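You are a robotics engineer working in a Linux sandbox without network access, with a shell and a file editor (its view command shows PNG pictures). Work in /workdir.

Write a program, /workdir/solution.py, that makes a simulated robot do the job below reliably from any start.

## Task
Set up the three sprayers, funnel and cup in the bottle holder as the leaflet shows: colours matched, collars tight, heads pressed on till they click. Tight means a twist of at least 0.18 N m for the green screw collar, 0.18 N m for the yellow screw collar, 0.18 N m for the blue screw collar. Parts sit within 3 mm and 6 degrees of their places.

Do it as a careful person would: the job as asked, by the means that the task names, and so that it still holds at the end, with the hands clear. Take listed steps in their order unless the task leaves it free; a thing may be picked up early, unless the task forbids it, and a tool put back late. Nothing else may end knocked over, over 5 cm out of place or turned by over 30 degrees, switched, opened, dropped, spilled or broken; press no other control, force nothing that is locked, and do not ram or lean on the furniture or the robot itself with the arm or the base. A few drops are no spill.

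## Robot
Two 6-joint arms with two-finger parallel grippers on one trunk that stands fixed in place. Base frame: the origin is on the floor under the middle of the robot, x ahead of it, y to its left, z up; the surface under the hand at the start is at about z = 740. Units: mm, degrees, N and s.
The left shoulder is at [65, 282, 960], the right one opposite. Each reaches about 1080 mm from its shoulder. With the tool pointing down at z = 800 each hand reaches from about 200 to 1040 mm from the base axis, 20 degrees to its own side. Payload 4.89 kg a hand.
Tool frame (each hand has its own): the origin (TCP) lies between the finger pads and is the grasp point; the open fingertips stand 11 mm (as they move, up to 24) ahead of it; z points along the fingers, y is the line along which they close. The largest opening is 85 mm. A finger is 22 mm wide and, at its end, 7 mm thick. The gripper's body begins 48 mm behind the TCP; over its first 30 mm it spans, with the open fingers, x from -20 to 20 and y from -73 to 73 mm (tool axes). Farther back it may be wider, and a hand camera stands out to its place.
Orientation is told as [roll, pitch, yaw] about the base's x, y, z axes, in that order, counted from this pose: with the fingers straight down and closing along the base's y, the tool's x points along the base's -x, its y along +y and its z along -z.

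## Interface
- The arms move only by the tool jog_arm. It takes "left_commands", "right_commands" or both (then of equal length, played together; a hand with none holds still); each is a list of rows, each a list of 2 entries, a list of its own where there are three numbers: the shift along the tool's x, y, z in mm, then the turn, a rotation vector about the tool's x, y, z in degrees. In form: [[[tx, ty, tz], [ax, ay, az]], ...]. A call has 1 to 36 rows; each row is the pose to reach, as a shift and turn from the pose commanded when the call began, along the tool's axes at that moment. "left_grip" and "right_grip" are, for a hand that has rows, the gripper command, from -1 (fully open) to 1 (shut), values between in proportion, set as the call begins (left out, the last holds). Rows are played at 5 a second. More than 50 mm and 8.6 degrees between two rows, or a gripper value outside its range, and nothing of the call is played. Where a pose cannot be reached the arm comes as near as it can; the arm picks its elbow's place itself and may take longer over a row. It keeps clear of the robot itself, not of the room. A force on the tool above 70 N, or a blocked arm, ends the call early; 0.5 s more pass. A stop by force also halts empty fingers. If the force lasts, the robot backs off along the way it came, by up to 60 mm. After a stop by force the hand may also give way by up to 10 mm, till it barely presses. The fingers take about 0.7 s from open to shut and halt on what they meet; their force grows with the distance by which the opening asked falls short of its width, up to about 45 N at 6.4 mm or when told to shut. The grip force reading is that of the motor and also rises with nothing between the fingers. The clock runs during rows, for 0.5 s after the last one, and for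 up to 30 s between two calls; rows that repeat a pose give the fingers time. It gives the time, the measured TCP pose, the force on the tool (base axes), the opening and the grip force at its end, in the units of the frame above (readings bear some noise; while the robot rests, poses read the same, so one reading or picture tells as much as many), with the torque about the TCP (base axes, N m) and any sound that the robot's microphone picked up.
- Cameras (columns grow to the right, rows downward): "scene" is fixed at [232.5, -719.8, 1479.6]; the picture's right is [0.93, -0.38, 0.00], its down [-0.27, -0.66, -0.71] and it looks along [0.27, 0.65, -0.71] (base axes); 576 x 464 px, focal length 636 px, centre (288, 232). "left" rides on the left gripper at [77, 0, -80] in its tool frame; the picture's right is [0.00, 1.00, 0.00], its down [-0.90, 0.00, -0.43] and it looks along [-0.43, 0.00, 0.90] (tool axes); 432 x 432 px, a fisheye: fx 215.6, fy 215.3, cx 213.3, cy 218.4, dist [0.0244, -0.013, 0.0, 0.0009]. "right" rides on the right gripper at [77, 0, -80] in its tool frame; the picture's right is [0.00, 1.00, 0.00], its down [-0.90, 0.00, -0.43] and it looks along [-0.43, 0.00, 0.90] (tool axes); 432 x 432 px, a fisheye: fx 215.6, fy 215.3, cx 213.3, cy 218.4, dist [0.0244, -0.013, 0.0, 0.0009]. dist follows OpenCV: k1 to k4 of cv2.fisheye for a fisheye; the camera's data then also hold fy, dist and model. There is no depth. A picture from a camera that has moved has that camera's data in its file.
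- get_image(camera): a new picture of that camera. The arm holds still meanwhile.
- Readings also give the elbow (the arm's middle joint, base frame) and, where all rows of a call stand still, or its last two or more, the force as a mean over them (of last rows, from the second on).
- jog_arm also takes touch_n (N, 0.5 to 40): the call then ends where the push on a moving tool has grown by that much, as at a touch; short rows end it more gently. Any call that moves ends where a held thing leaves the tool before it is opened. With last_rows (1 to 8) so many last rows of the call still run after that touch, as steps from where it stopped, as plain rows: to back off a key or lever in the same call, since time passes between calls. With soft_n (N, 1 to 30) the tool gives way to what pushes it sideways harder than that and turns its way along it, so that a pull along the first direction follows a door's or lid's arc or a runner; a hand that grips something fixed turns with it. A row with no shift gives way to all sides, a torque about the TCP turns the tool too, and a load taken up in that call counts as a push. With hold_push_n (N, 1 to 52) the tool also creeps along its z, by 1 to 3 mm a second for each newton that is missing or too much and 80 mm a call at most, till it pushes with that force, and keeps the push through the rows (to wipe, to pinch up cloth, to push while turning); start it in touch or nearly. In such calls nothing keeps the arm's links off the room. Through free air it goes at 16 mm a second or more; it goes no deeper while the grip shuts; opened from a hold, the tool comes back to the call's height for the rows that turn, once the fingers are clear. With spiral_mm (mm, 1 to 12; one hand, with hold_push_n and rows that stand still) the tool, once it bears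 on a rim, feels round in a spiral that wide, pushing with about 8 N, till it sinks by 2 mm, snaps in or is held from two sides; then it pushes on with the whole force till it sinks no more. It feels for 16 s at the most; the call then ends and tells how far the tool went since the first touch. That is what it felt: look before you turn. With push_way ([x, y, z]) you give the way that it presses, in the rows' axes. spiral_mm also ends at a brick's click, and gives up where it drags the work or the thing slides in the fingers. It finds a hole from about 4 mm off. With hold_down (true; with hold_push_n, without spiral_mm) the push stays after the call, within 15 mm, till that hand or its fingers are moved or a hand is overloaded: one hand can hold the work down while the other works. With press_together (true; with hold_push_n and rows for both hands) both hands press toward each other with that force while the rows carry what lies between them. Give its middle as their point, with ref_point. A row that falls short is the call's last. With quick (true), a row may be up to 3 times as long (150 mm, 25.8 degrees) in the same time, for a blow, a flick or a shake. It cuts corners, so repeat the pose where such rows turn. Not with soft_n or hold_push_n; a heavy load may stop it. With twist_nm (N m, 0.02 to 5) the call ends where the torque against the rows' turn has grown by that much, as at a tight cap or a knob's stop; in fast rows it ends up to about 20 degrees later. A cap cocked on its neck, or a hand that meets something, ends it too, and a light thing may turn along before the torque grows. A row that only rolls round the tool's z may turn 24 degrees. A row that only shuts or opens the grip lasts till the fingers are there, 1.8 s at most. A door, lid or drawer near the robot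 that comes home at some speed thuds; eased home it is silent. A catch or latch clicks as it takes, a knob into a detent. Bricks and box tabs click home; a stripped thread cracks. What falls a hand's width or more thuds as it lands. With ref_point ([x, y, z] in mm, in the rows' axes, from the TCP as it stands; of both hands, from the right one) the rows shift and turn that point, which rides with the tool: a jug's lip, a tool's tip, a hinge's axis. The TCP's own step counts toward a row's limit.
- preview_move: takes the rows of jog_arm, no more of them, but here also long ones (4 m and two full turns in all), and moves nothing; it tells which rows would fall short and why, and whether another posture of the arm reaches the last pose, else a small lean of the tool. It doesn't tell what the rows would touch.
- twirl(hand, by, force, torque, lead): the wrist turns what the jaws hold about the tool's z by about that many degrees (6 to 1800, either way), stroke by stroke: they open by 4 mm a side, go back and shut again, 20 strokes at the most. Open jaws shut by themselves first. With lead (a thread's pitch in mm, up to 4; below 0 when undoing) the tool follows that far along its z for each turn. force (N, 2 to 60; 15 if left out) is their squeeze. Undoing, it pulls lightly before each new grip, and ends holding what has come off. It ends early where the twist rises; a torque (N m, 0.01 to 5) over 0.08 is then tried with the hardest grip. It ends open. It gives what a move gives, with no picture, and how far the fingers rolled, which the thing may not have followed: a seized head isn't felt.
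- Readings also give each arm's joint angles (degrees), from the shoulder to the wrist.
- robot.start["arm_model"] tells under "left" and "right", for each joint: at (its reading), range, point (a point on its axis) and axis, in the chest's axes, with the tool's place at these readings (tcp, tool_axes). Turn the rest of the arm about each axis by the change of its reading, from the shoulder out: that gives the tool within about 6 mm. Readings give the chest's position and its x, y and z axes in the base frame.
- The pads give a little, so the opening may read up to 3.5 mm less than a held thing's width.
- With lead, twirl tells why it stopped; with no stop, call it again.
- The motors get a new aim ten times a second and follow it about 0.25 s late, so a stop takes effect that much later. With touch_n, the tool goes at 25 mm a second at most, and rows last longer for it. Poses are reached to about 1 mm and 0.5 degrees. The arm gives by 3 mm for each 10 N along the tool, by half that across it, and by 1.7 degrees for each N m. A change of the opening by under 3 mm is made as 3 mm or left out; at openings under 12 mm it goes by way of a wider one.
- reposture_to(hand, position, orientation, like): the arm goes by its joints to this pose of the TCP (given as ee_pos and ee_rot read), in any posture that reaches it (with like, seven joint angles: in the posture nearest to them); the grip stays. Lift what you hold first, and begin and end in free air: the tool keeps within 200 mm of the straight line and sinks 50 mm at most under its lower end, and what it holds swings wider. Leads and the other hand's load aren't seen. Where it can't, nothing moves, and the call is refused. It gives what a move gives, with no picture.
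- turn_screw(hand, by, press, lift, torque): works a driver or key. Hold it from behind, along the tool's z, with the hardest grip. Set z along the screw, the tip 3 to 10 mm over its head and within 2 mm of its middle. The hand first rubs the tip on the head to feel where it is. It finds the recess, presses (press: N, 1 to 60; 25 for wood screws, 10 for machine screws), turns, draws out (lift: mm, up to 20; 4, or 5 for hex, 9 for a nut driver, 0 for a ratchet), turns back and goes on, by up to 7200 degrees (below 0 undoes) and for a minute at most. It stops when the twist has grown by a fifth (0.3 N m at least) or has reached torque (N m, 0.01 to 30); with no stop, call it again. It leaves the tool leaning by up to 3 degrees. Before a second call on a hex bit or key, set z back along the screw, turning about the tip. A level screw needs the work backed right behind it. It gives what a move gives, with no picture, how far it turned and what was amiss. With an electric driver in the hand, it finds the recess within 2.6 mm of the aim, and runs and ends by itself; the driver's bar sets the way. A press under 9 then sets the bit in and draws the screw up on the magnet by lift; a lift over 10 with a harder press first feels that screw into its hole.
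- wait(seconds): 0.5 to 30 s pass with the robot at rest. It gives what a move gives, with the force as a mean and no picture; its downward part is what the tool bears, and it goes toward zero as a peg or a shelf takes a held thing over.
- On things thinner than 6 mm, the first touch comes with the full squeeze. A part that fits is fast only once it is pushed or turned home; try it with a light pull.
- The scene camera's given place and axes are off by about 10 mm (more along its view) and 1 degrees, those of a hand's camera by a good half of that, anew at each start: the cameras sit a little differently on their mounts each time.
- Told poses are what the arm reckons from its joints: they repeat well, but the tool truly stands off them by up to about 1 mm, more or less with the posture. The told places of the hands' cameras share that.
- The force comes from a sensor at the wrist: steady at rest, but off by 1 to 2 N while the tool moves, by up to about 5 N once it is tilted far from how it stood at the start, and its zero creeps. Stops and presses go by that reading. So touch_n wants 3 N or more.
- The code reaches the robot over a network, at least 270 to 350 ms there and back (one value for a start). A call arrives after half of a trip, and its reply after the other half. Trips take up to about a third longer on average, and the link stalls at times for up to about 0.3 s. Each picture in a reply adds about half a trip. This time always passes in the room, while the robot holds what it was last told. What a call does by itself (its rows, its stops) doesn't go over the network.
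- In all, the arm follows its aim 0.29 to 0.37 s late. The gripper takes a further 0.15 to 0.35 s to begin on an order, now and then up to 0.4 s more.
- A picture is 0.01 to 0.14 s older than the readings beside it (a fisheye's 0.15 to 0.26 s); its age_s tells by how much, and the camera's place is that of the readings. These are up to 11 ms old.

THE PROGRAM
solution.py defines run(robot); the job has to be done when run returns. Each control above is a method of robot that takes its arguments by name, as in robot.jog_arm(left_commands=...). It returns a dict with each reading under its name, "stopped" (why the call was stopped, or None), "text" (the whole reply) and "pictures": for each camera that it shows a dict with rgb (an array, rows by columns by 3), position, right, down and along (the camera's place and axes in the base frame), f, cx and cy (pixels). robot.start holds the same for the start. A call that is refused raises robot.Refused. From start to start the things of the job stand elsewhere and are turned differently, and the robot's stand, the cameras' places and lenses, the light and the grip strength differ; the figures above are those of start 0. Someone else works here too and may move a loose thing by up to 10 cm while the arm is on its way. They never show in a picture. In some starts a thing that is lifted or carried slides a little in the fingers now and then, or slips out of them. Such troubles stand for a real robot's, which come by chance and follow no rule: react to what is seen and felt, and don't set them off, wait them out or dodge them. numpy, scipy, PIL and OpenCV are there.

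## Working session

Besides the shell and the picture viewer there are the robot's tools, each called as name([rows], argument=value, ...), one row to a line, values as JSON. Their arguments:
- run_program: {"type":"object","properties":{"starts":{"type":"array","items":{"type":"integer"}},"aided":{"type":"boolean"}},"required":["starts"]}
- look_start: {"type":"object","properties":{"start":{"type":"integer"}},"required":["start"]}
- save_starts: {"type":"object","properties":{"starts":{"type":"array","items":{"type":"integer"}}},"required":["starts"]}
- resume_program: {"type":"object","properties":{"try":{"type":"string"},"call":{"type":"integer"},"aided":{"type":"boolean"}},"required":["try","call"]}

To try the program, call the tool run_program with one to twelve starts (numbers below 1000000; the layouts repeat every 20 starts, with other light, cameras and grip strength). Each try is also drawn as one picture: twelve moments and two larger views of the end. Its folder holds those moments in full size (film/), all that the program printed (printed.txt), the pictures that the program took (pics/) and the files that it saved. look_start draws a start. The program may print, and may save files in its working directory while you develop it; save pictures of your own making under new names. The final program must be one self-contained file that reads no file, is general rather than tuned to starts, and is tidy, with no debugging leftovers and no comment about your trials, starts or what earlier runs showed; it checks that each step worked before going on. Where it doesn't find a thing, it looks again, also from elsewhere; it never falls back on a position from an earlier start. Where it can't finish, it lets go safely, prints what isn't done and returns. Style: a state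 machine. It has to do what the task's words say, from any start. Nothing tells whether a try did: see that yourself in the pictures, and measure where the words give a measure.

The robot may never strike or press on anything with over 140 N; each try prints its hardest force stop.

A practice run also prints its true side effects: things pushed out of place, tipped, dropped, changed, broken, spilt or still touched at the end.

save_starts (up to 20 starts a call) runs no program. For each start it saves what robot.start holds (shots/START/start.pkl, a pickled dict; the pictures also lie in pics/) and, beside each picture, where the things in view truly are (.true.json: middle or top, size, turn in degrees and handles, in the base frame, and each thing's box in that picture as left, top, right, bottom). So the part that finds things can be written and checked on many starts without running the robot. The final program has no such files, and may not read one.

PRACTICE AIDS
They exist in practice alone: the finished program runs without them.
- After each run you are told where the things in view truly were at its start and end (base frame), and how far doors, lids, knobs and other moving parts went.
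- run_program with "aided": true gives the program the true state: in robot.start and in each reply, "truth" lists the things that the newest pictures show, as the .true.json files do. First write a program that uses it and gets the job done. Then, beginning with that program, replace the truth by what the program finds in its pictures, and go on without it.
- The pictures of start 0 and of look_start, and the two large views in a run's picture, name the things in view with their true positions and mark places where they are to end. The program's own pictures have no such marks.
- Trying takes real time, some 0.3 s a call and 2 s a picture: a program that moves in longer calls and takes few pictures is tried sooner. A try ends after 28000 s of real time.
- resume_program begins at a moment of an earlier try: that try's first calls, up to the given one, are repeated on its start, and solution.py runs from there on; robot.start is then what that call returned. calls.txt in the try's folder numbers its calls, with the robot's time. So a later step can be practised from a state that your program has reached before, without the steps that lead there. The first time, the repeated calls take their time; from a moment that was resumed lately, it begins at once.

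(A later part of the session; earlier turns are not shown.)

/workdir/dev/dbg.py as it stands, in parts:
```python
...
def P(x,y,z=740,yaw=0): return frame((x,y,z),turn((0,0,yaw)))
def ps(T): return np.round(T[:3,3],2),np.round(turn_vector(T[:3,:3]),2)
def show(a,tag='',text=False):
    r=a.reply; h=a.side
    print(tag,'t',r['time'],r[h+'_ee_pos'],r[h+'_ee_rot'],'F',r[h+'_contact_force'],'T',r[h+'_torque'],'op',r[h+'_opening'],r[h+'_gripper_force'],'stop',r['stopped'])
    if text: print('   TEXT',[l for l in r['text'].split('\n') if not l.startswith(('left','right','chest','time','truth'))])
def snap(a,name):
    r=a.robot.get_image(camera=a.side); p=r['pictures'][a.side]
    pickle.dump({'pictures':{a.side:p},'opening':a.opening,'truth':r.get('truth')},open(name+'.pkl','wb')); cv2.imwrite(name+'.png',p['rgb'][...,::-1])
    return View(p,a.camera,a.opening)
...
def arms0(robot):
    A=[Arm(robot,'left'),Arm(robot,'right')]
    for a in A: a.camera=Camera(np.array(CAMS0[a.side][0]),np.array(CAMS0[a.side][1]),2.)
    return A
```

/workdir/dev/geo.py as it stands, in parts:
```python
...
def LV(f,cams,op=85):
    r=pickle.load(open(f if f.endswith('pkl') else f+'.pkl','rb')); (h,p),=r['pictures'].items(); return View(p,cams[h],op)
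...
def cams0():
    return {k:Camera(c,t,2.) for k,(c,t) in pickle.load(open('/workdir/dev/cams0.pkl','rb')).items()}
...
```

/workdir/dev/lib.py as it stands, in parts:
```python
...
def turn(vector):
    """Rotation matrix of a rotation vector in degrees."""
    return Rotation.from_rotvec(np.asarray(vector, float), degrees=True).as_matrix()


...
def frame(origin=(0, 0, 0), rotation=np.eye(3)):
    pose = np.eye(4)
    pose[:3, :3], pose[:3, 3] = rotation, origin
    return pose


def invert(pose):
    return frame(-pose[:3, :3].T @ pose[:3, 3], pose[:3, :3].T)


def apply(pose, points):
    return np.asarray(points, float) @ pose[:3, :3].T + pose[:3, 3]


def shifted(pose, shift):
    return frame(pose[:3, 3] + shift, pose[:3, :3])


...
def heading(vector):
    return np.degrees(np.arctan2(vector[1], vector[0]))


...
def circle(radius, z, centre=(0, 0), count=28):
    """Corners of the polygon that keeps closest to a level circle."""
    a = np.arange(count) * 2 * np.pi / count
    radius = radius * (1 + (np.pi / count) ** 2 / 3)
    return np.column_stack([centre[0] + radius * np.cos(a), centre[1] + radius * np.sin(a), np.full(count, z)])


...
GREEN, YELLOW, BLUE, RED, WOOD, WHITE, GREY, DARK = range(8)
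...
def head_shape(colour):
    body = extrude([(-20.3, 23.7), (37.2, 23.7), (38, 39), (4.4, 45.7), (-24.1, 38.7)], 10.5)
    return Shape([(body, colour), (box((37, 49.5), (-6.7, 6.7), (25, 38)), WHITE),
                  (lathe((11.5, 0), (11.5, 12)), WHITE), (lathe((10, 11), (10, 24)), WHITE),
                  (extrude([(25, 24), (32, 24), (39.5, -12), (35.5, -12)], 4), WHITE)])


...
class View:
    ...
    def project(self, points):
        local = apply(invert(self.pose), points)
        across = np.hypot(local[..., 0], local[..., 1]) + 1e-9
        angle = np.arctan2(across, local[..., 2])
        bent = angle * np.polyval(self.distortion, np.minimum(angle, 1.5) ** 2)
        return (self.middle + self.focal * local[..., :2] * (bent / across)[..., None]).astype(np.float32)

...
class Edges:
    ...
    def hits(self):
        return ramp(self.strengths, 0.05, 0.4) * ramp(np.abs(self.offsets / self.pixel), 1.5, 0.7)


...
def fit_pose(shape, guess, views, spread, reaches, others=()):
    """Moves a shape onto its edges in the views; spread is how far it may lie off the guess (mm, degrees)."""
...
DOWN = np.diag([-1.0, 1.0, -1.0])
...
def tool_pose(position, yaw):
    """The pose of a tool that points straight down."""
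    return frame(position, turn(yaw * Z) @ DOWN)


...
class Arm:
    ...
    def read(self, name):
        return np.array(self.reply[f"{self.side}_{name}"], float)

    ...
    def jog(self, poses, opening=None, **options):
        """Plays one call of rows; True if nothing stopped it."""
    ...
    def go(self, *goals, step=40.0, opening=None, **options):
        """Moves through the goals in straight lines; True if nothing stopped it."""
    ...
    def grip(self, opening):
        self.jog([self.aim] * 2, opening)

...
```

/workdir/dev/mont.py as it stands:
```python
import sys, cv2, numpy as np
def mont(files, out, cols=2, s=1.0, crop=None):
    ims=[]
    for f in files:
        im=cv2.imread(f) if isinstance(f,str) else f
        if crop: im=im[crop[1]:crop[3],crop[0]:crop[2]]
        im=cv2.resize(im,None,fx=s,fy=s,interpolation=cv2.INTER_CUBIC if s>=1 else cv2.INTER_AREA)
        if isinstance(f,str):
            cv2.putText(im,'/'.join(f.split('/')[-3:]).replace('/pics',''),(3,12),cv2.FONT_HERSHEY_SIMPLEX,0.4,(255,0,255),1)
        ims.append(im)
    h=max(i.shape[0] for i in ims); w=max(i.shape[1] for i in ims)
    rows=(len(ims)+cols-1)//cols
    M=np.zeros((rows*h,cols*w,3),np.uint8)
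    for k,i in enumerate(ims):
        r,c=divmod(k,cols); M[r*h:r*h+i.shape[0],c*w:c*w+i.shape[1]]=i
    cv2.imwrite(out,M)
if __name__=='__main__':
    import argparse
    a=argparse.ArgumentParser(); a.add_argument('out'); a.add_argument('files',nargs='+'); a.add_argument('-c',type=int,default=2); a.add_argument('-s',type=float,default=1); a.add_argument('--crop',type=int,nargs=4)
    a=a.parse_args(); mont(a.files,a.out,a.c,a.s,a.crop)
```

resume_program(try="runs/008_start0", call=47, aided=true)

```text
start 0: the program ran to its end; ended at 250 s after 50 calls; force stops 0; side effects: none; picture: runs/009_start0/film.png
truly, at the start (base frame, mm): green bottle middle [544.0, 104.0, 800.0], turned -115.0 degrees; green neck ring middle [748.0, 93.0, 745.0], turned 78.0 degrees; dip tube middle [654.0, 275.0, 811.0], turned -83.0 degrees; yellow bottle middle [853.0, 294.0, 800.0], turned 60.0 degrees; yellow neck ring middle [755.0, 182.0, 745.0], turned 42.0 degrees; dip tube middle [710.0, 282.0, 811.0], turned -83.0 degrees; blue bottle middle [417.0, 73.0, 800.0], turned 102.0 degrees; blue neck ring middle [581.0, 290.0, 745.0], turned 31.0 degrees; dip tube middle [767.0, 290.0, 811.0], turned -83.0 degrees; dosing cup middle [406.0, -359.0, 768.0], turned -149.0 degrees; small red funnel middle [486.0, -72.0, 771.0], turned -116.0 degrees; green screw collar middle [556.0, -37.0, 757.0], turned 171.0 degrees; green spray head middle [703.0, -259.0, 796.0], turned -89.0 degrees; yellow screw collar middle [598.0, -145.0, 757.0], turned 112.0 degrees; yellow spray head middle [553.0, -261.0, 796.0], turned -89.0 degrees; blue screw collar middle [505.0, 326.0, 757.0], turned -35.0 degrees
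truly, at the end (base frame, mm): green bottle middle [680.0, 90.0, 806.0], turned -89.0 degrees; green neck ring middle [679.0, 90.0, 849.0], turned -121.0 degrees; yellow bottle middle [853.0, 294.0, 800.0], turned 60.0 degrees; yellow neck ring middle [755.0, 182.0, 745.0], turned 42.0 degrees; dip tube middle [710.0, 282.0, 811.0], turned -83.0 degrees; blue bottle middle [417.0, 73.0, 800.0], turned 102.0 degrees; blue neck ring middle [581.0, 290.0, 745.0], turned 31.0 degrees; dip tube middle [767.0, 290.0, 811.0], turned -83.0 degrees; dosing cup middle [413.0, -459.0, 768.0], turned -149.0 degrees; small red funnel middle [613.0, -45.0, 782.0], turned -115.0 degrees; green screw collar middle [680.0, 90.0, 874.0], turned -26.0 degrees; green spray head middle [703.0, -259.0, 796.0], turned -89.0 degrees; yellow screw collar middle [598.0, -145.0, 757.0], turned 112.0 degrees; yellow spray head middle [553.0, -261.0, 796.0], turned -89.0 degrees; blue screw collar middle [505.0, 326.0, 757.0], turned -35.0 degrees; blue spray head middle [628.0, -260.0, 796.0], turned -89.0 degrees
.6, 914.7] [0.3, 0.2, 0.1] F [0.8, 0.7, -0.3] T [-0.09, 0.12, 0.01] op 32.3 44.0 stop None
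collar in goal [678.23  91.21 880.89] t 154.9 [678.8, 90.5, 904.5] [0.2, 0.2, 0.1] F [0.2, -0.1, -0.1] T [0.01, 0.04, -0.01] op 32.3 44.1 stop stopped in row 5 (left hand): the force on the tool changed by as much as was asked; the commanded pose now lies on the row's line, as far along as the tool got
   TEXT ["stopped in row 5 (left hand): the force on the tool changed by as much as was asked; the commanded pose now lies on the row's line, as far along as the tool got"]
twirl t 189.1 [679.3, 91.0, 901.7] [0.6, 0.7, 0.1] F [-0.3, 0.3, -0.2] T [-0.04, -0.04, 0.0] op 48.4 0.1 stop None
   TEXT ['fingers rolled: 360.0', 'strokes: 4']
[{'name': 'green screw collar', 'centre': [680.0, 90.0, 879.0], 'size': [33.0, 33.0, 35.0], 'yaw': 166.0, 'tilt': 0, 'foot_top_z': [861.0, 896.0]}, {'name': 'yellow screw collar', 'centre': [598.0, -145.0, 757.0], 'size': [33.0, 33.0, 35.0], 'yaw': 112.0, 'tilt': 0, 'foot_top_z': [740.0, 775.0]}, {'name': 'blue screw collar', 'centre': [505.0, 326.0, 757.0], 'size': [33.0, 33.0, 35.0], 'yaw': -35.0, 'tilt': 0, 'foot_top_z': [740.0, 775.0]}]
twirl t 221.1 [681.0, 89.7, 899.2] [0.6, 0.9, 0.3] F [0.3, 0.5, 0.0] T [-0.07, 0.04, 0.01] op 48.4 0.1 stop None
   TEXT ['fingers rolled: 360.0', 'strokes: 4']
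[{'name': 'green screw collar', 'centre': [680.0, 90.0, 876.0], 'size': [33.0, 33.0, 35.0], 'yaw': 167.0, 'tilt': 0, 'foot_top_z': [858.0, 893.0]}, {'name': 'yellow screw collar', 'centre': [598.0, -145.0, 757.0], 'size': [33.0, 33.0, 35.0], 'yaw': 112.0, 'tilt': 0, 'foot_top_z': [740.0, 775.0]}, {'name': 'blue screw collar', 'centre': [505.0, 326.0, 757.0], 'size': [33.0, 33.0, 35.0], 'yaw': -35.0, 'tilt': 0, 'foot_top_z': [740.0, 775.0]}]
twirl t 249.2 [680.8, 88.7, 898.6] [0.2, 1.1, -15.3] F [0.1, 1.0, 0.1] T [-0.14, 0.02, 0.0] op 48.0 0.0 stop the twist at the wrist rose to the torque asked for
   TEXT ['fingers rolled: 190.0', 'strokes: 4', 'stopped: the twist at the wrist rose to the torque asked for']
[{'name': 'green screw collar', 'centre': [680.0, 90.0, 874.0], 'size': [33.0, 33.0, 35.0], 'yaw': -26.0, 'tilt': 0, 'foot_top_z': [857.0, 892.0]}, {'name': 'yellow screw collar', 'centre': [598.0, -145.0, 757.0], 'size': [33.0, 33.0, 35.0], 'yaw': 112.0, 'tilt': 0, 'foot_top_z': [740.0, 775.0]}, {'name': 'blue screw collar', 'centre': [505.0, 326.0, 757.0], 'size': [33.0, 33.0, 35.0], 'yaw': -35.0, 'tilt': 0, 'foot_top_z': [740.0, 775.0]}]
```

```bash
cd /workdir; head -24 runs/009_start0/printed.txt | cut -c1-200; python3 dev/mont.py v/m.png runs/009_start0/{ring_b,ring_d,ring_f,tube_b,tube_c,tube_d,tube_e,tube_f,collar_b,collar_d,collar_e,twirl2}.png -c 4 -s 1
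```

```text
ring [747.84  93.12 740.  ] [ 0.  0. -0.] 0.9455872229466918
down t 90.2 [748.5, 92.7, 765.1] [0.2, 0.0, -159.9] F [0.0, -0.6, 0.2] T [0.09, 0.01, 0.0] op 50.4 0.1 stop None
grip t 92.7 [748.5, 92.7, 765.3] [0.2, 0.0, -159.9] F [-0.2, -0.5, 0.2] T [0.06, -0.02, 0.0] op 34.9 44.6 stop None
ring hover t 100.7 [679.2, 91.8, 904.5] [0.0, -0.1, 0.0] F [0.7, 0.0, 0.6] T [0.01, 0.1, 0.0] op 34.9 44.6 stop None
ring in goal [678.82  91.74 869.3 ] t 104.0 [679.3, 92.0, 869.3] [0.0, -0.1, 0.0] F [-1.3, 0.4, 3.7] T [0.05, -0.09, 0.0] op 34.9 45.0 stop stopped in row 8 (left hand): the force on the tool changed 
   TEXT ["stopped in row 8 (left hand): the force on the tool changed by as much as was asked; the commanded pose now lies on the row's line, as far along as the tool got"]
open t 106.3 [679.2, 92.0, 869.4] [0.0, -0.1, 0.0] F [-1.1, 0.0, 1.0] T [0.01, -0.16, 0.0] op 49.6 0.2 stop None
tube seen [653.66 276.6  750.  ] [ 0. -0.  0.] 0.6796063334875818
tube down t 116.9 [653.4, 276.1, 889.4] [-0.3, -0.3, -83.0] F [-0.2, 0.6, -0.2] T [-0.09, -0.03, 0.0] op 39.6 0.1 stop None
tube seen2 [653.52 276.97 750.  ] [-0.  0.  0.] 0.6890589172115626
tube grip t 119.2 [653.5, 276.0, 889.7] [-0.2, -0.3, -83.0] F [0.1, 0.6, 0.0] T [-0.09, 0.03, 0.0] op 23.7 44.3 stop None
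   TEXT []
tube up t 121.2 [653.3, 276.4, 1029.6] [-0.3, -0.3, -83.0] F [-0.1, -0.6, 0.2] T [0.09, -0.02, -0.02] op 23.7 44.8 stop None
tube held [  1.31   0.72 139.69] [-119.21 -134.74    0.55] -> [  2.06   0.27 138.52] [119.22 134.75  -0.06] 0.7555399417985496
tube hover t 125.3 [680.5, 90.3, 1018.4] [-0.4, 0.0, 0.1] F [-0.6, 0.1, -0.1] T [-0.01, -0.09, 0.0] op 23.7 44.9 stop None
tube in goal [680.61  90.32 890.69] t 133.1 [680.5, 90.4, 894.2] [-0.3, -0.1, 0.1] F [0.2, 0.0, 2.5] T [0.06, 0.06, 0.0] op 23.7 44.7 stop stopped in row 4 (left hand): the force on the tool changed b
   TEXT ["stopped in row 4 (left hand): the force on the tool changed by as much as was asked; the commanded pose now lies on the row's line, as far along as the tool got"]
open t 135.3 [680.5, 90.4, 894.3] [-0.3, -0.1, 0.1] F [0.1, 0.1, 0.4] T [-0.01, 0.03, -0.01] op 40.0 0.1 stop None
collar seen [556.27 -36.27 740.  ] [-0.  0.  0.] 0.8415569213472984
collar down t 144.3 [555.2, -36.2, 769.8] [0.3, 0.2, 0.1] F [0.1, -0.2, 0.3] T [0.03, 0.02, 0.01] op 49.1 0.0 stop None
collar seen2 [556.01 -36.18 740.02] [0. 0. 0.] 0.7444836041990743
collar grip t 147.3 [555.3, -36.2, 769.9] [0.2, 0.2, 0.1] F [0.6, -0.2, 0.4] T [0.03, 0.08, 0.01] op 32.3 44.1 stop None
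   TEXT []
collar up t 149.7 [556.1, -36.6, 959.7] [0.3, 0.2, 0.2] F [0.1, -0.1, -0.3] T [0.03, 0.01, -0.02] op 32.3 43.8 stop None
```

View /workdir/v/m.png

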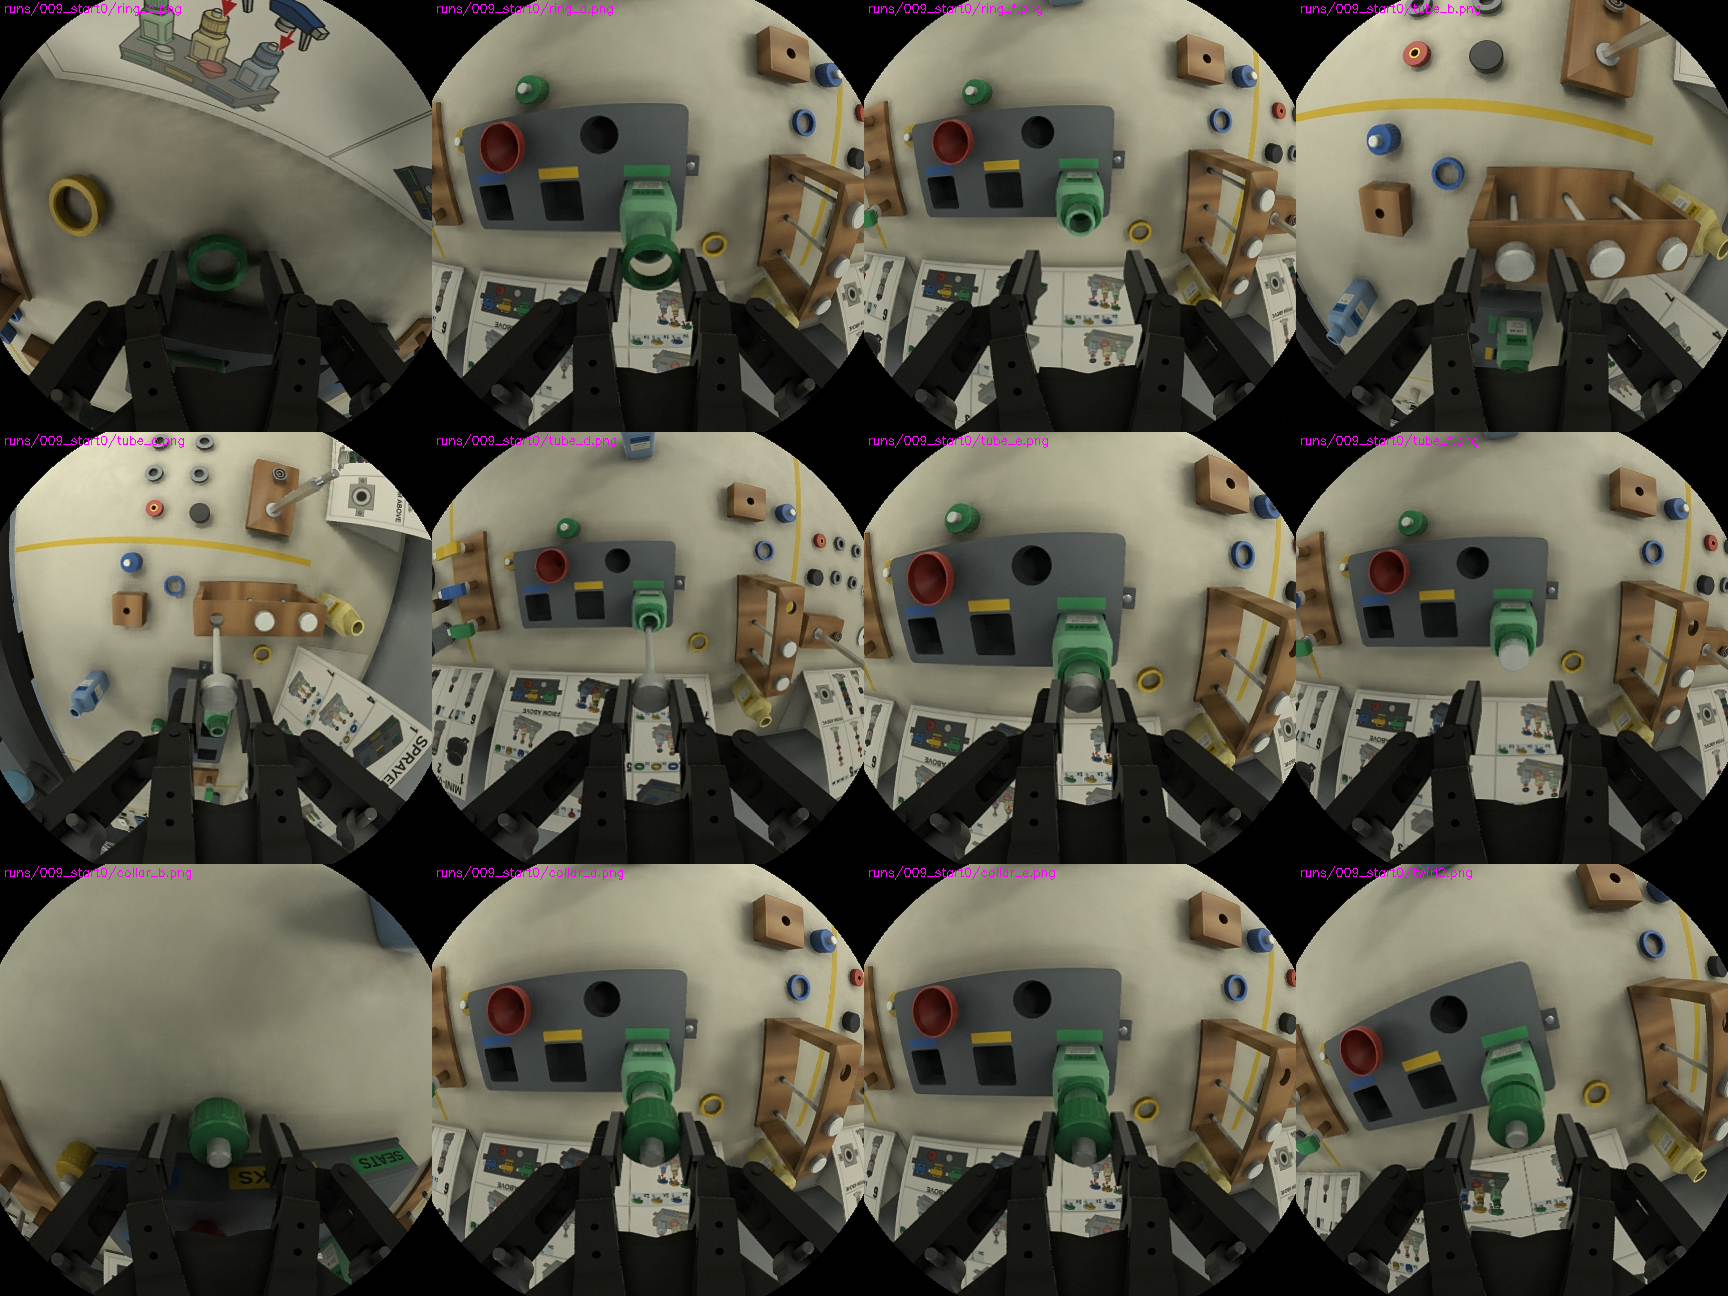

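```bash
cd /workdir; tail -2 runs/009_start0/calls.txt | cut -c1-200; cat > dev/p2.py <<'EOF'
def tr(a,key):
    r=a.robot.get_image(camera=a.side); print([(t['name'],t['centre'],t['yaw'],t['tilt'],t['foot_top_z']) for t in r['truth'] if key in t['name']])
def run(robot):
    L,R=arms0(robot)
    H=P(649.87,.85,740,.36); B=H@P(30,90,6)
    a=L
    a.go(tool_pose([*L.aim[:2,3],890],0)); a.grip(0); show(a,'grip')
    for k in range(6):
        a.jog([a.aim@frame((0,0,0),turn((0,0,2.)))]*4); show(a,'turn %d'%k,True)
    tr(a,'green screw')
    a.grip(50); a.go(shifted(a.aim,[0,0,100]),tool_pose([500,350,1075],0))
    a=R; sh=head_shape(GREEN); g=P(703,-247,778.5,-89)
    a.go(tool_pose([703,-247,1000],-90),tool_pose([703,-247,890],-90),opening=85)
    v=snap(a,'head_a'); T,E=fit_pose(sh,g,[v],(5,5,.3,2,2,5),(6,4,2,2,2)); print('head',*ps(T),E[0].hits().mean())
    a.go(tool_pose([703,-247,1000],-90),tool_pose([703,-247,1000],0),tool_pose([703,-247,890],0))
    v2=snap(a,'head_a2'); T,E=fit_pose(sh,g,[v,v2],(5,5,.3,2,2,5),(6,4,2,2,2)); print('head',*ps(T),E[0].hits().mean(),E[1].hits().mean())
    yaw=heading(T[:3,0]); c=apply(T,[0,0,49])
    a.go(tool_pose([*c[:2],890],yaw),opening=38); a.go(tool_pose(c,yaw),step=15); show(a,'down'); snap(a,'head_b')
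    a.grip(0); show(a,'grip'); held=invert(a.pose)@T; snap(a,'head_b2')
    a.go(shifted(a.aim,[0,0,40]),step=10); show(a,'up',True); a.go(tool_pose([*c[:2],1000],yaw))
    v=snap(a,'head_c'); T3,E=fit_pose(sh,v.tool@held,[v],(3,3,1,2,2,2),(4,2,2,2)); print('held',*ps(invert(frame((0,0,0),DOWN))@invert(frame((0,0,0),DOWN.T@DOWN))@held),'->',*ps(invert(frame((0,0,0),DOWN))@invert(v.tool)@T3),E[0].hits().mean())
    goal=tool_pose(apply(B,[0,0,135+49]),-90)
    a.go(shifted(goal,[0,0,70]),shifted(goal,[0,0,18])); show(a,'hover'); snap(a,'head_d')
    a.go(shifted(goal,[0,0,-3]),step=3,touch_n=4); show(a,'touch',True); snap(a,'head_e'); tr(a,'green sp')
    for k in range(14):
        aim=shifted(a.aim,[0,0,-1]); a.jog([aim]*3); a.aim=aim; show(a,'press',True)
        if a.read('contact_force')[2]>32 or 'click' in a.reply['text']: break
    tr(a,'green sp')
    a.grip(40); a.go(shifted(a.pose,[0,0,60]),step=20); snap(a,'head_f'); tr(a,'green sp')
EOF
cat dev/lib.py dev/dbg.py dev/p0.py dev/p2.py > solution.py
```

```text
96 249.2 s twirl
97 249.5 s get_image
```

resume_program(try="runs/009_start0", call=97, aided=true)

```text
start 0: the program ran to its end; ended at 327 s after 47 calls; force stops 0; side effects: none; picture: runs/010_start0/film.png
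truly, at the start (base frame, mm): green bottle middle [544.0, 104.0, 800.0], turned -115.0 degrees; green neck ring middle [748.0, 93.0, 745.0], turned 78.0 degrees; dip tube middle [654.0, 275.0, 811.0], turned -83.0 degrees; yellow bottle middle [853.0, 294.0, 800.0], turned 60.0 degrees; yellow neck ring middle [755.0, 182.0, 745.0], turned 42.0 degrees; dip tube middle [710.0, 282.0, 811.0], turned -83.0 degrees; blue bottle middle [417.0, 73.0, 800.0], turned 102.0 degrees; blue neck ring middle [581.0, 290.0, 745.0], turned 31.0 degrees; dip tube middle [767.0, 290.0, 811.0], turned -83.0 degrees; dosing cup middle [406.0, -359.0, 768.0], turned -149.0 degrees; small red funnel middle [486.0, -72.0, 771.0], turned -116.0 degrees; green screw collar middle [556.0, -37.0, 757.0], turned 171.0 degrees; green spray head middle [703.0, -259.0, 796.0], turned -89.0 degrees; yellow screw collar middle [598.0, -145.0, 757.0], turned 112.0 degrees; yellow spray head middle [553.0, -261.0, 796.0], turned -89.0 degrees; blue screw collar middle [505.0, 326.0, 757.0], turned -35.0 degrees
truly, at the end (base frame, mm): green bottle middle [679.0, 90.0, 806.0], turned -90.0 degrees; green neck ring middle [679.0, 90.0, 849.0], turned -123.0 degrees; yellow bottle middle [853.0, 294.0, 800.0], turned 60.0 degrees; yellow neck ring middle [755.0, 182.0, 745.0], turned 42.0 degrees; dip tube middle [710.0, 282.0, 811.0], turned -83.0 degrees; blue bottle middle [417.0, 73.0, 800.0], turned 102.0 degrees; blue neck ring middle [581.0, 290.0, 745.0], turned 31.0 degrees; dip tube middle [767.0, 290.0, 811.0], turned -83.0 degrees; dosing cup middle [413.0, -459.0, 768.0], turned -149.0 degrees; small red funnel middle [613.0, -45.0, 782.0], turned -115.0 degrees; green screw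 collar middle [679.0, 90.0, 874.0], turned -27.0 degrees; green spray head middle [679.0, 79.0, 897.0], turned -90.0 degrees; yellow screw collar middle [598.0, -145.0, 757.0], turned 112.0 degrees; yellow spray head middle [553.0, -261.0, 796.0], turned -89.0 degrees; blue screw collar middle [505.0, 326.0, 757.0], turned -35.0 degrees; blue spray head middle [628.0, -260.0, 796.0], turned -89.0 degrees
0.9] T [0.06, 0.09, 0.02] op 22.0 45.0 stop None
touch t 298.5 [679.2, 91.3, 936.0] [0.0, 0.1, -90.1] F [1.2, 0.3, -0.1] T [0.0, 0.1, 0.01] op 22.0 44.6 stop stopped in row 7 (right hand): the force on the tool changed by as much as was asked; the commanded pose now lies on the row's line, as far along as the tool got
   TEXT ["stopped in row 7 (right hand): the force on the tool changed by as much as was asked; the commanded pose now lies on the row's line, as far along as the tool got"]
[('green spray head', [679.0, 78.0, 904.0], -90.0, 3, [874.0, 934.0])]
press t 301.0 [679.3, 91.4, 935.9] [0.0, 0.1, -90.0] F [1.2, 0.2, 1.1] T [0.04, 0.07, 0.02] op 22.0 44.6 stop None
   TEXT []
press t 302.6 [679.4, 91.8, 935.4] [0.1, 0.2, -90.1] F [1.1, 0.4, 3.0] T [0.03, 0.07, 0.01] op 22.0 44.9 stop None
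   TEXT []
press t 304.2 [679.3, 91.6, 935.1] [0.1, 0.2, -90.1] F [0.8, 0.4, 2.8] T [0.05, 0.04, 0.02] op 22.0 44.9 stop None
   TEXT []
press t 305.8 [679.4, 91.7, 934.5] [0.1, 0.2, -90.1] F [0.4, 0.2, 4.9] T [0.0, 0.04, 0.01] op 22.0 45.0 stop None
   TEXT []
press t 307.4 [679.2, 91.2, 933.5] [0.1, 0.2, -90.0] F [1.0, 1.2, 3.1] T [0.0, 0.09, 0.02] op 22.0 44.7 stop None
   TEXT []
press t 309.0 [679.4, 91.7, 933.0] [0.1, 0.1, -90.1] F [0.7, 0.4, 5.3] T [-0.06, 0.12, 0.01] op 22.0 44.3 stop None
   TEXT []
press t 310.6 [679.3, 91.3, 932.8] [0.1, 0.3, -90.0] F [0.9, 1.2, 6.3] T [-0.01, 0.09, 0.02] op 22.0 44.7 stop None
   TEXT []
press t 312.1 [679.5, 91.6, 932.4] [0.1, 0.2, -90.1] F [0.2, 0.7, 7.3] T [-0.11, 0.05, 0.01] op 22.0 44.9 stop None
   TEXT []
press t 313.7 [679.4, 91.5, 932.2] [0.2, 0.2, -90.1] F [0.1, 0.3, 7.8] T [-0.08, -0.03, 0.02] op 22.0 44.5 stop None
   TEXT []
press t 315.3 [679.3, 91.2, 932.0] [0.2, 0.3, -90.0] F [0.4, 0.9, 9.4] T [-0.02, 0.02, 0.02] op 22.0 44.7 stop None
   TEXT []
press t 316.9 [679.7, 91.6, 931.2] [0.2, 0.2, -90.1] F [-0.6, -0.1, 12.5] T [-0.06, 0.05, 0.02] op 22.0 45.2 stop None
   TEXT []
press t 318.5 [679.2, 91.5, 931.0] [0.3, 0.2, -90.1] F [0.8, 0.6, 12.8] T [-0.06, -0.03, 0.02] op 22.0 45.0 stop None
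   TEXT []
press t 320.1 [679.4, 91.7, 927.8] [0.2, 0.1, -90.1] F [-0.5, 0.0, 8.7] T [-0.07, -0.01, 0.02] op 22.0 44.7 stop None
   TEXT ['heard: snap']
press t 321.7 [679.3, 91.3, 927.6] [0.2, 0.0, -90.0] F [-0.1, 0.2, 13.6] T [0.02, 0.01, 0.03] op 22.0 44.8 stop None
   TEXT []
[('green spray head', [679.0, 78.0, 896.0], -90.0, 3, [866.0, 926.0])]
[('green spray head', [679.0, 79.0, 897.0], -90.0, 2, [868.0, 926.0])]
```

```bash
cd /workdir; head -23 runs/010_start0/printed.txt | cut -c1-200; python3 dev/mont.py v/m.png runs/010_start0/{head_a,head_a2,head_b,head_b2,head_c,head_d,head_e,head_f}.png -c 4 -s 1
```

```text
grip t 253.8 [681.1, 88.9, 889.9] [-0.1, 0.0, 0.1] F [0.5, -0.4, 0.5] T [0.06, 0.08, 0.01] op 32.8 43.9 stop None
turn 0 t 255.5 [681.1, 88.9, 889.9] [0.0, 0.0, -1.6] F [0.4, 0.4, -0.6] T [0.01, 0.03, 0.02] op 32.8 44.0 stop None
   TEXT []
turn 1 t 257.3 [681.1, 89.2, 889.9] [-0.1, 0.0, -3.1] F [-0.2, 1.8, -0.5] T [-0.11, -0.06, 0.31] op 32.8 44.0 stop None
   TEXT []
turn 2 t 259.2 [681.1, 89.4, 890.0] [0.0, 0.1, -5.0] F [-0.6, 2.3, -0.6] T [-0.1, 0.02, 0.37] op 32.8 43.9 stop None
   TEXT []
turn 3 t 260.9 [681.0, 89.6, 890.0] [0.0, 0.1, -7.2] F [0.1, 1.4, 0.5] T [-0.07, 0.06, 0.35] op 32.8 43.4 stop None
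   TEXT []
turn 4 t 262.7 [681.4, 89.1, 890.0] [0.2, 0.1, -9.2] F [0.6, 2.9, 0.7] T [0.03, 0.01, 0.3] op 32.8 42.6 stop None
   TEXT []
turn 5 t 264.5 [681.3, 89.4, 890.0] [0.2, 0.1, -11.4] F [0.0, 0.8, 0.6] T [-0.01, 0.04, 0.22] op 32.3 42.9 stop None
   TEXT []
[('green screw collar', [680.0, 89.0, 874.0], -30.0, 0, [857.0, 892.0])]
head [ 703.07 -246.17  778.71] [ -0.65  -1.03 -88.93] 0.8978437493781853
head [ 703.14 -246.37  778.53] [ -0.55  -1.18 -89.17] 0.8544234573585012 0.9579899852587765
down t 285.3 [702.7, -245.4, 827.6] [-0.1, 0.1, -89.0] F [0.2, -0.7, -0.7] T [0.08, 0.01, 0.03] op 37.9 0.1 stop None
grip t 287.8 [702.8, -245.4, 827.7] [-0.1, 0.1, -89.0] F [0.2, -0.1, -0.5] T [0.01, 0.01, 0.01] op 22.0 45.0 stop None
up t 290.3 [701.9, -245.0, 867.5] [-0.1, 0.1, -89.0] F [0.6, -0.1, -1.7] T [0.0, 0.1, 0.0] op 22.0 44.7 stop None
   TEXT []
held [  1.06   0.41 -49.17] [ 0.49 -1.21 -0.17] -> [  0.41   0.55 -47.8 ] [ 0.14 -0.44  0.52] 0.8106096945218526
hover t 295.7 [679.0, 91.4, 948.0] [0.0, 0.1, -90.1] F [0.7, -0.4, -0.9] T [0.06, 0.09, 0.02] op 22.0 45.0 stop None
touch t 298.5 [679.2, 91.3, 936.0] [0.0, 0.1, -90.1] F [1.2, 0.3, -0.1] T [0.0, 0.1, 0.01] op 22.0 44.6 stop stopped in row 7 (right hand): the force on the tool changed by as much as was asked; the c
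```

View /workdir/v/m.png

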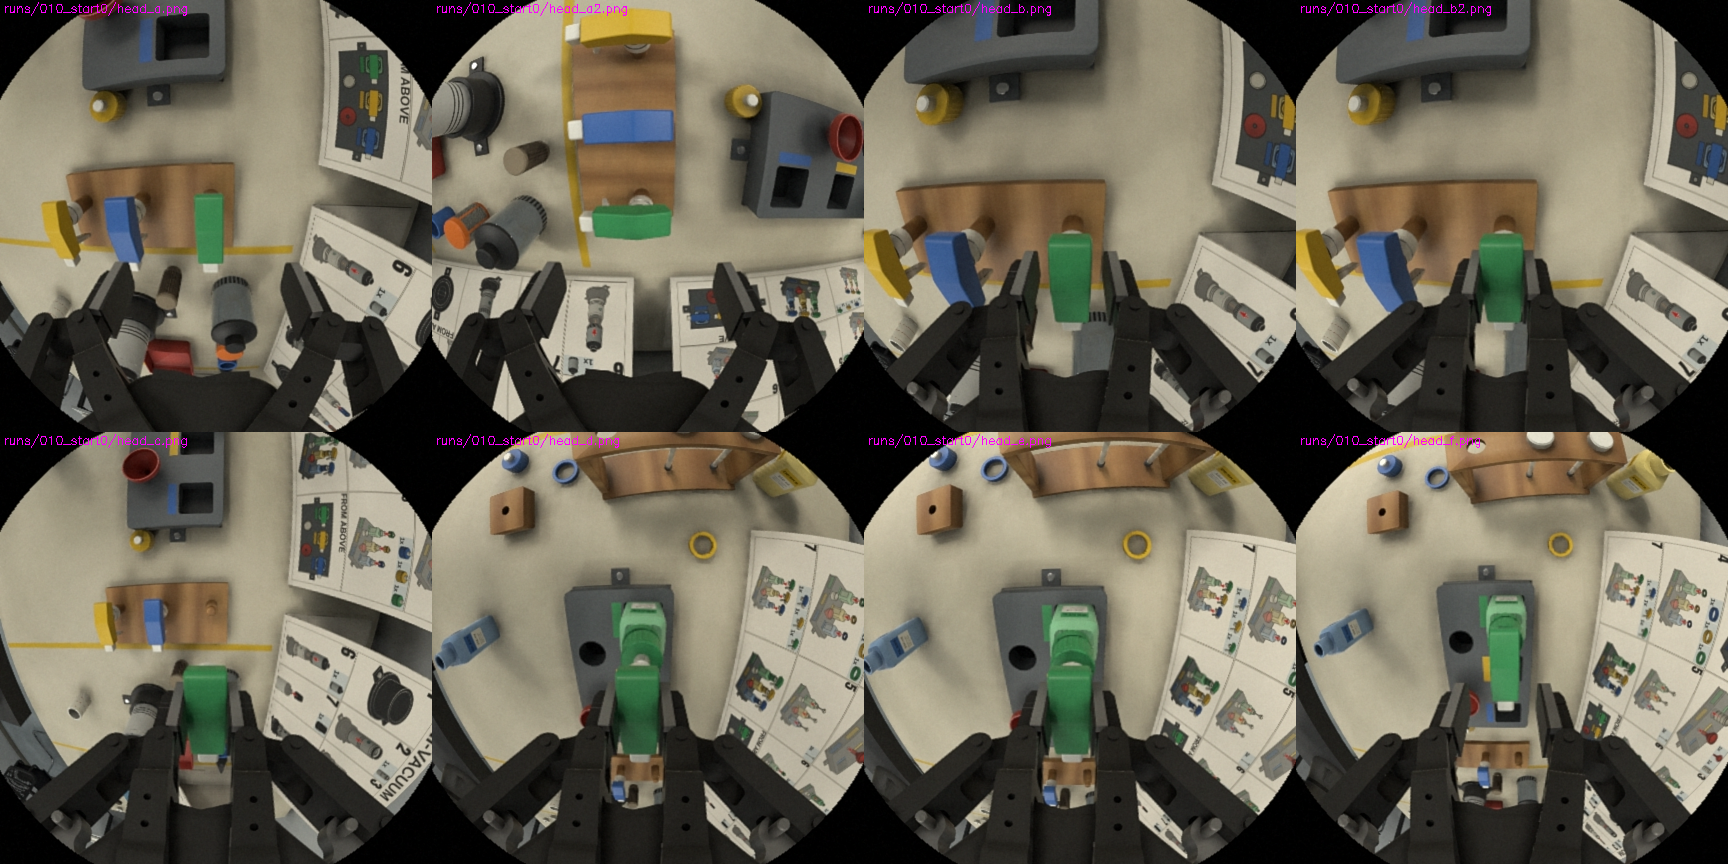

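```bash
cd /workdir
cat >> dev/geo.py <<'EOF'
def rect(view,T,u,v,ru,rv,s=4,step=10):
    a=np.arange(ru[0],ru[1],1/s); b=np.arange(rv[1],rv[0],-1/s)
    Pn=apply(T,np.array(u[0])+a[None,:,None]*np.array(u[1])+b[:,None,None]*np.array(v))
    im=cv2.remap(view.rgb[...,::-1],view.project(Pn),None,cv2.INTER_CUBIC)
    im=np.clip((im/255.)**.7*255,0,255).astype(np.uint8)
    for k in range(ru[0],ru[1]+1,step):
        if k%(2*step)==0: cv2.putText(im,str(k),(int((k-ru[0])*s)-8,12),0,.35,(255,0,255),1)
        for j in range(rv[0],rv[1]+1,step): cv2.circle(im,(int((k-ru[0])*s),int((rv[1]-j)*s)),1,(255,0,255),-1)
    for j in range(rv[0],rv[1]+1,step): cv2.putText(im,str(j),(2,int((rv[1]-j)*s)),0,.35,(255,0,255),1)
    return im
EOF
cat > dev/t3.py <<'EOF'
import sys; sys.path.insert(0,'/workdir/dev')
from geo import *
cams=cams0()
RK=P(710.3,282.4,740,7.4); ST=P(628,-247.3,740,.8)
a=rect(LV('runs/003_start0/l3',cams),RK,((0,0,122),X),Y,(-110,110),(-50,50),3.7)
b=rect(LV('runs/009_start0/tube_b',cams),RK,((0,0,8),X),Y,(-110,110),(-50,50),3.7)
c=rect(LV('runs/009_start0/collar_e',cams),RK,((0,-18,0),X),Z,(-110,110),(-10,140),3.7)
d=rect(LV('runs/010_start0/head_d',cams),RK,((0,0,8),X),Y,(-110,110),(-50,50),3.7)
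e=rect(LV('runs/010_start0/head_c',cams),ST,((0,0,10),X),Y,(-130,130),(-70,50),3.1)
f=rect(LV('runs/009_start0/tube_b',cams),P(510,245,740,0),((0,0,40),X),Y,(-50,50),(-50,50),4)
mont([a,b,c,d,e,f],'v/m.png',2)
EOF
python3 dev/t3.py
```

```text
(no output)
```

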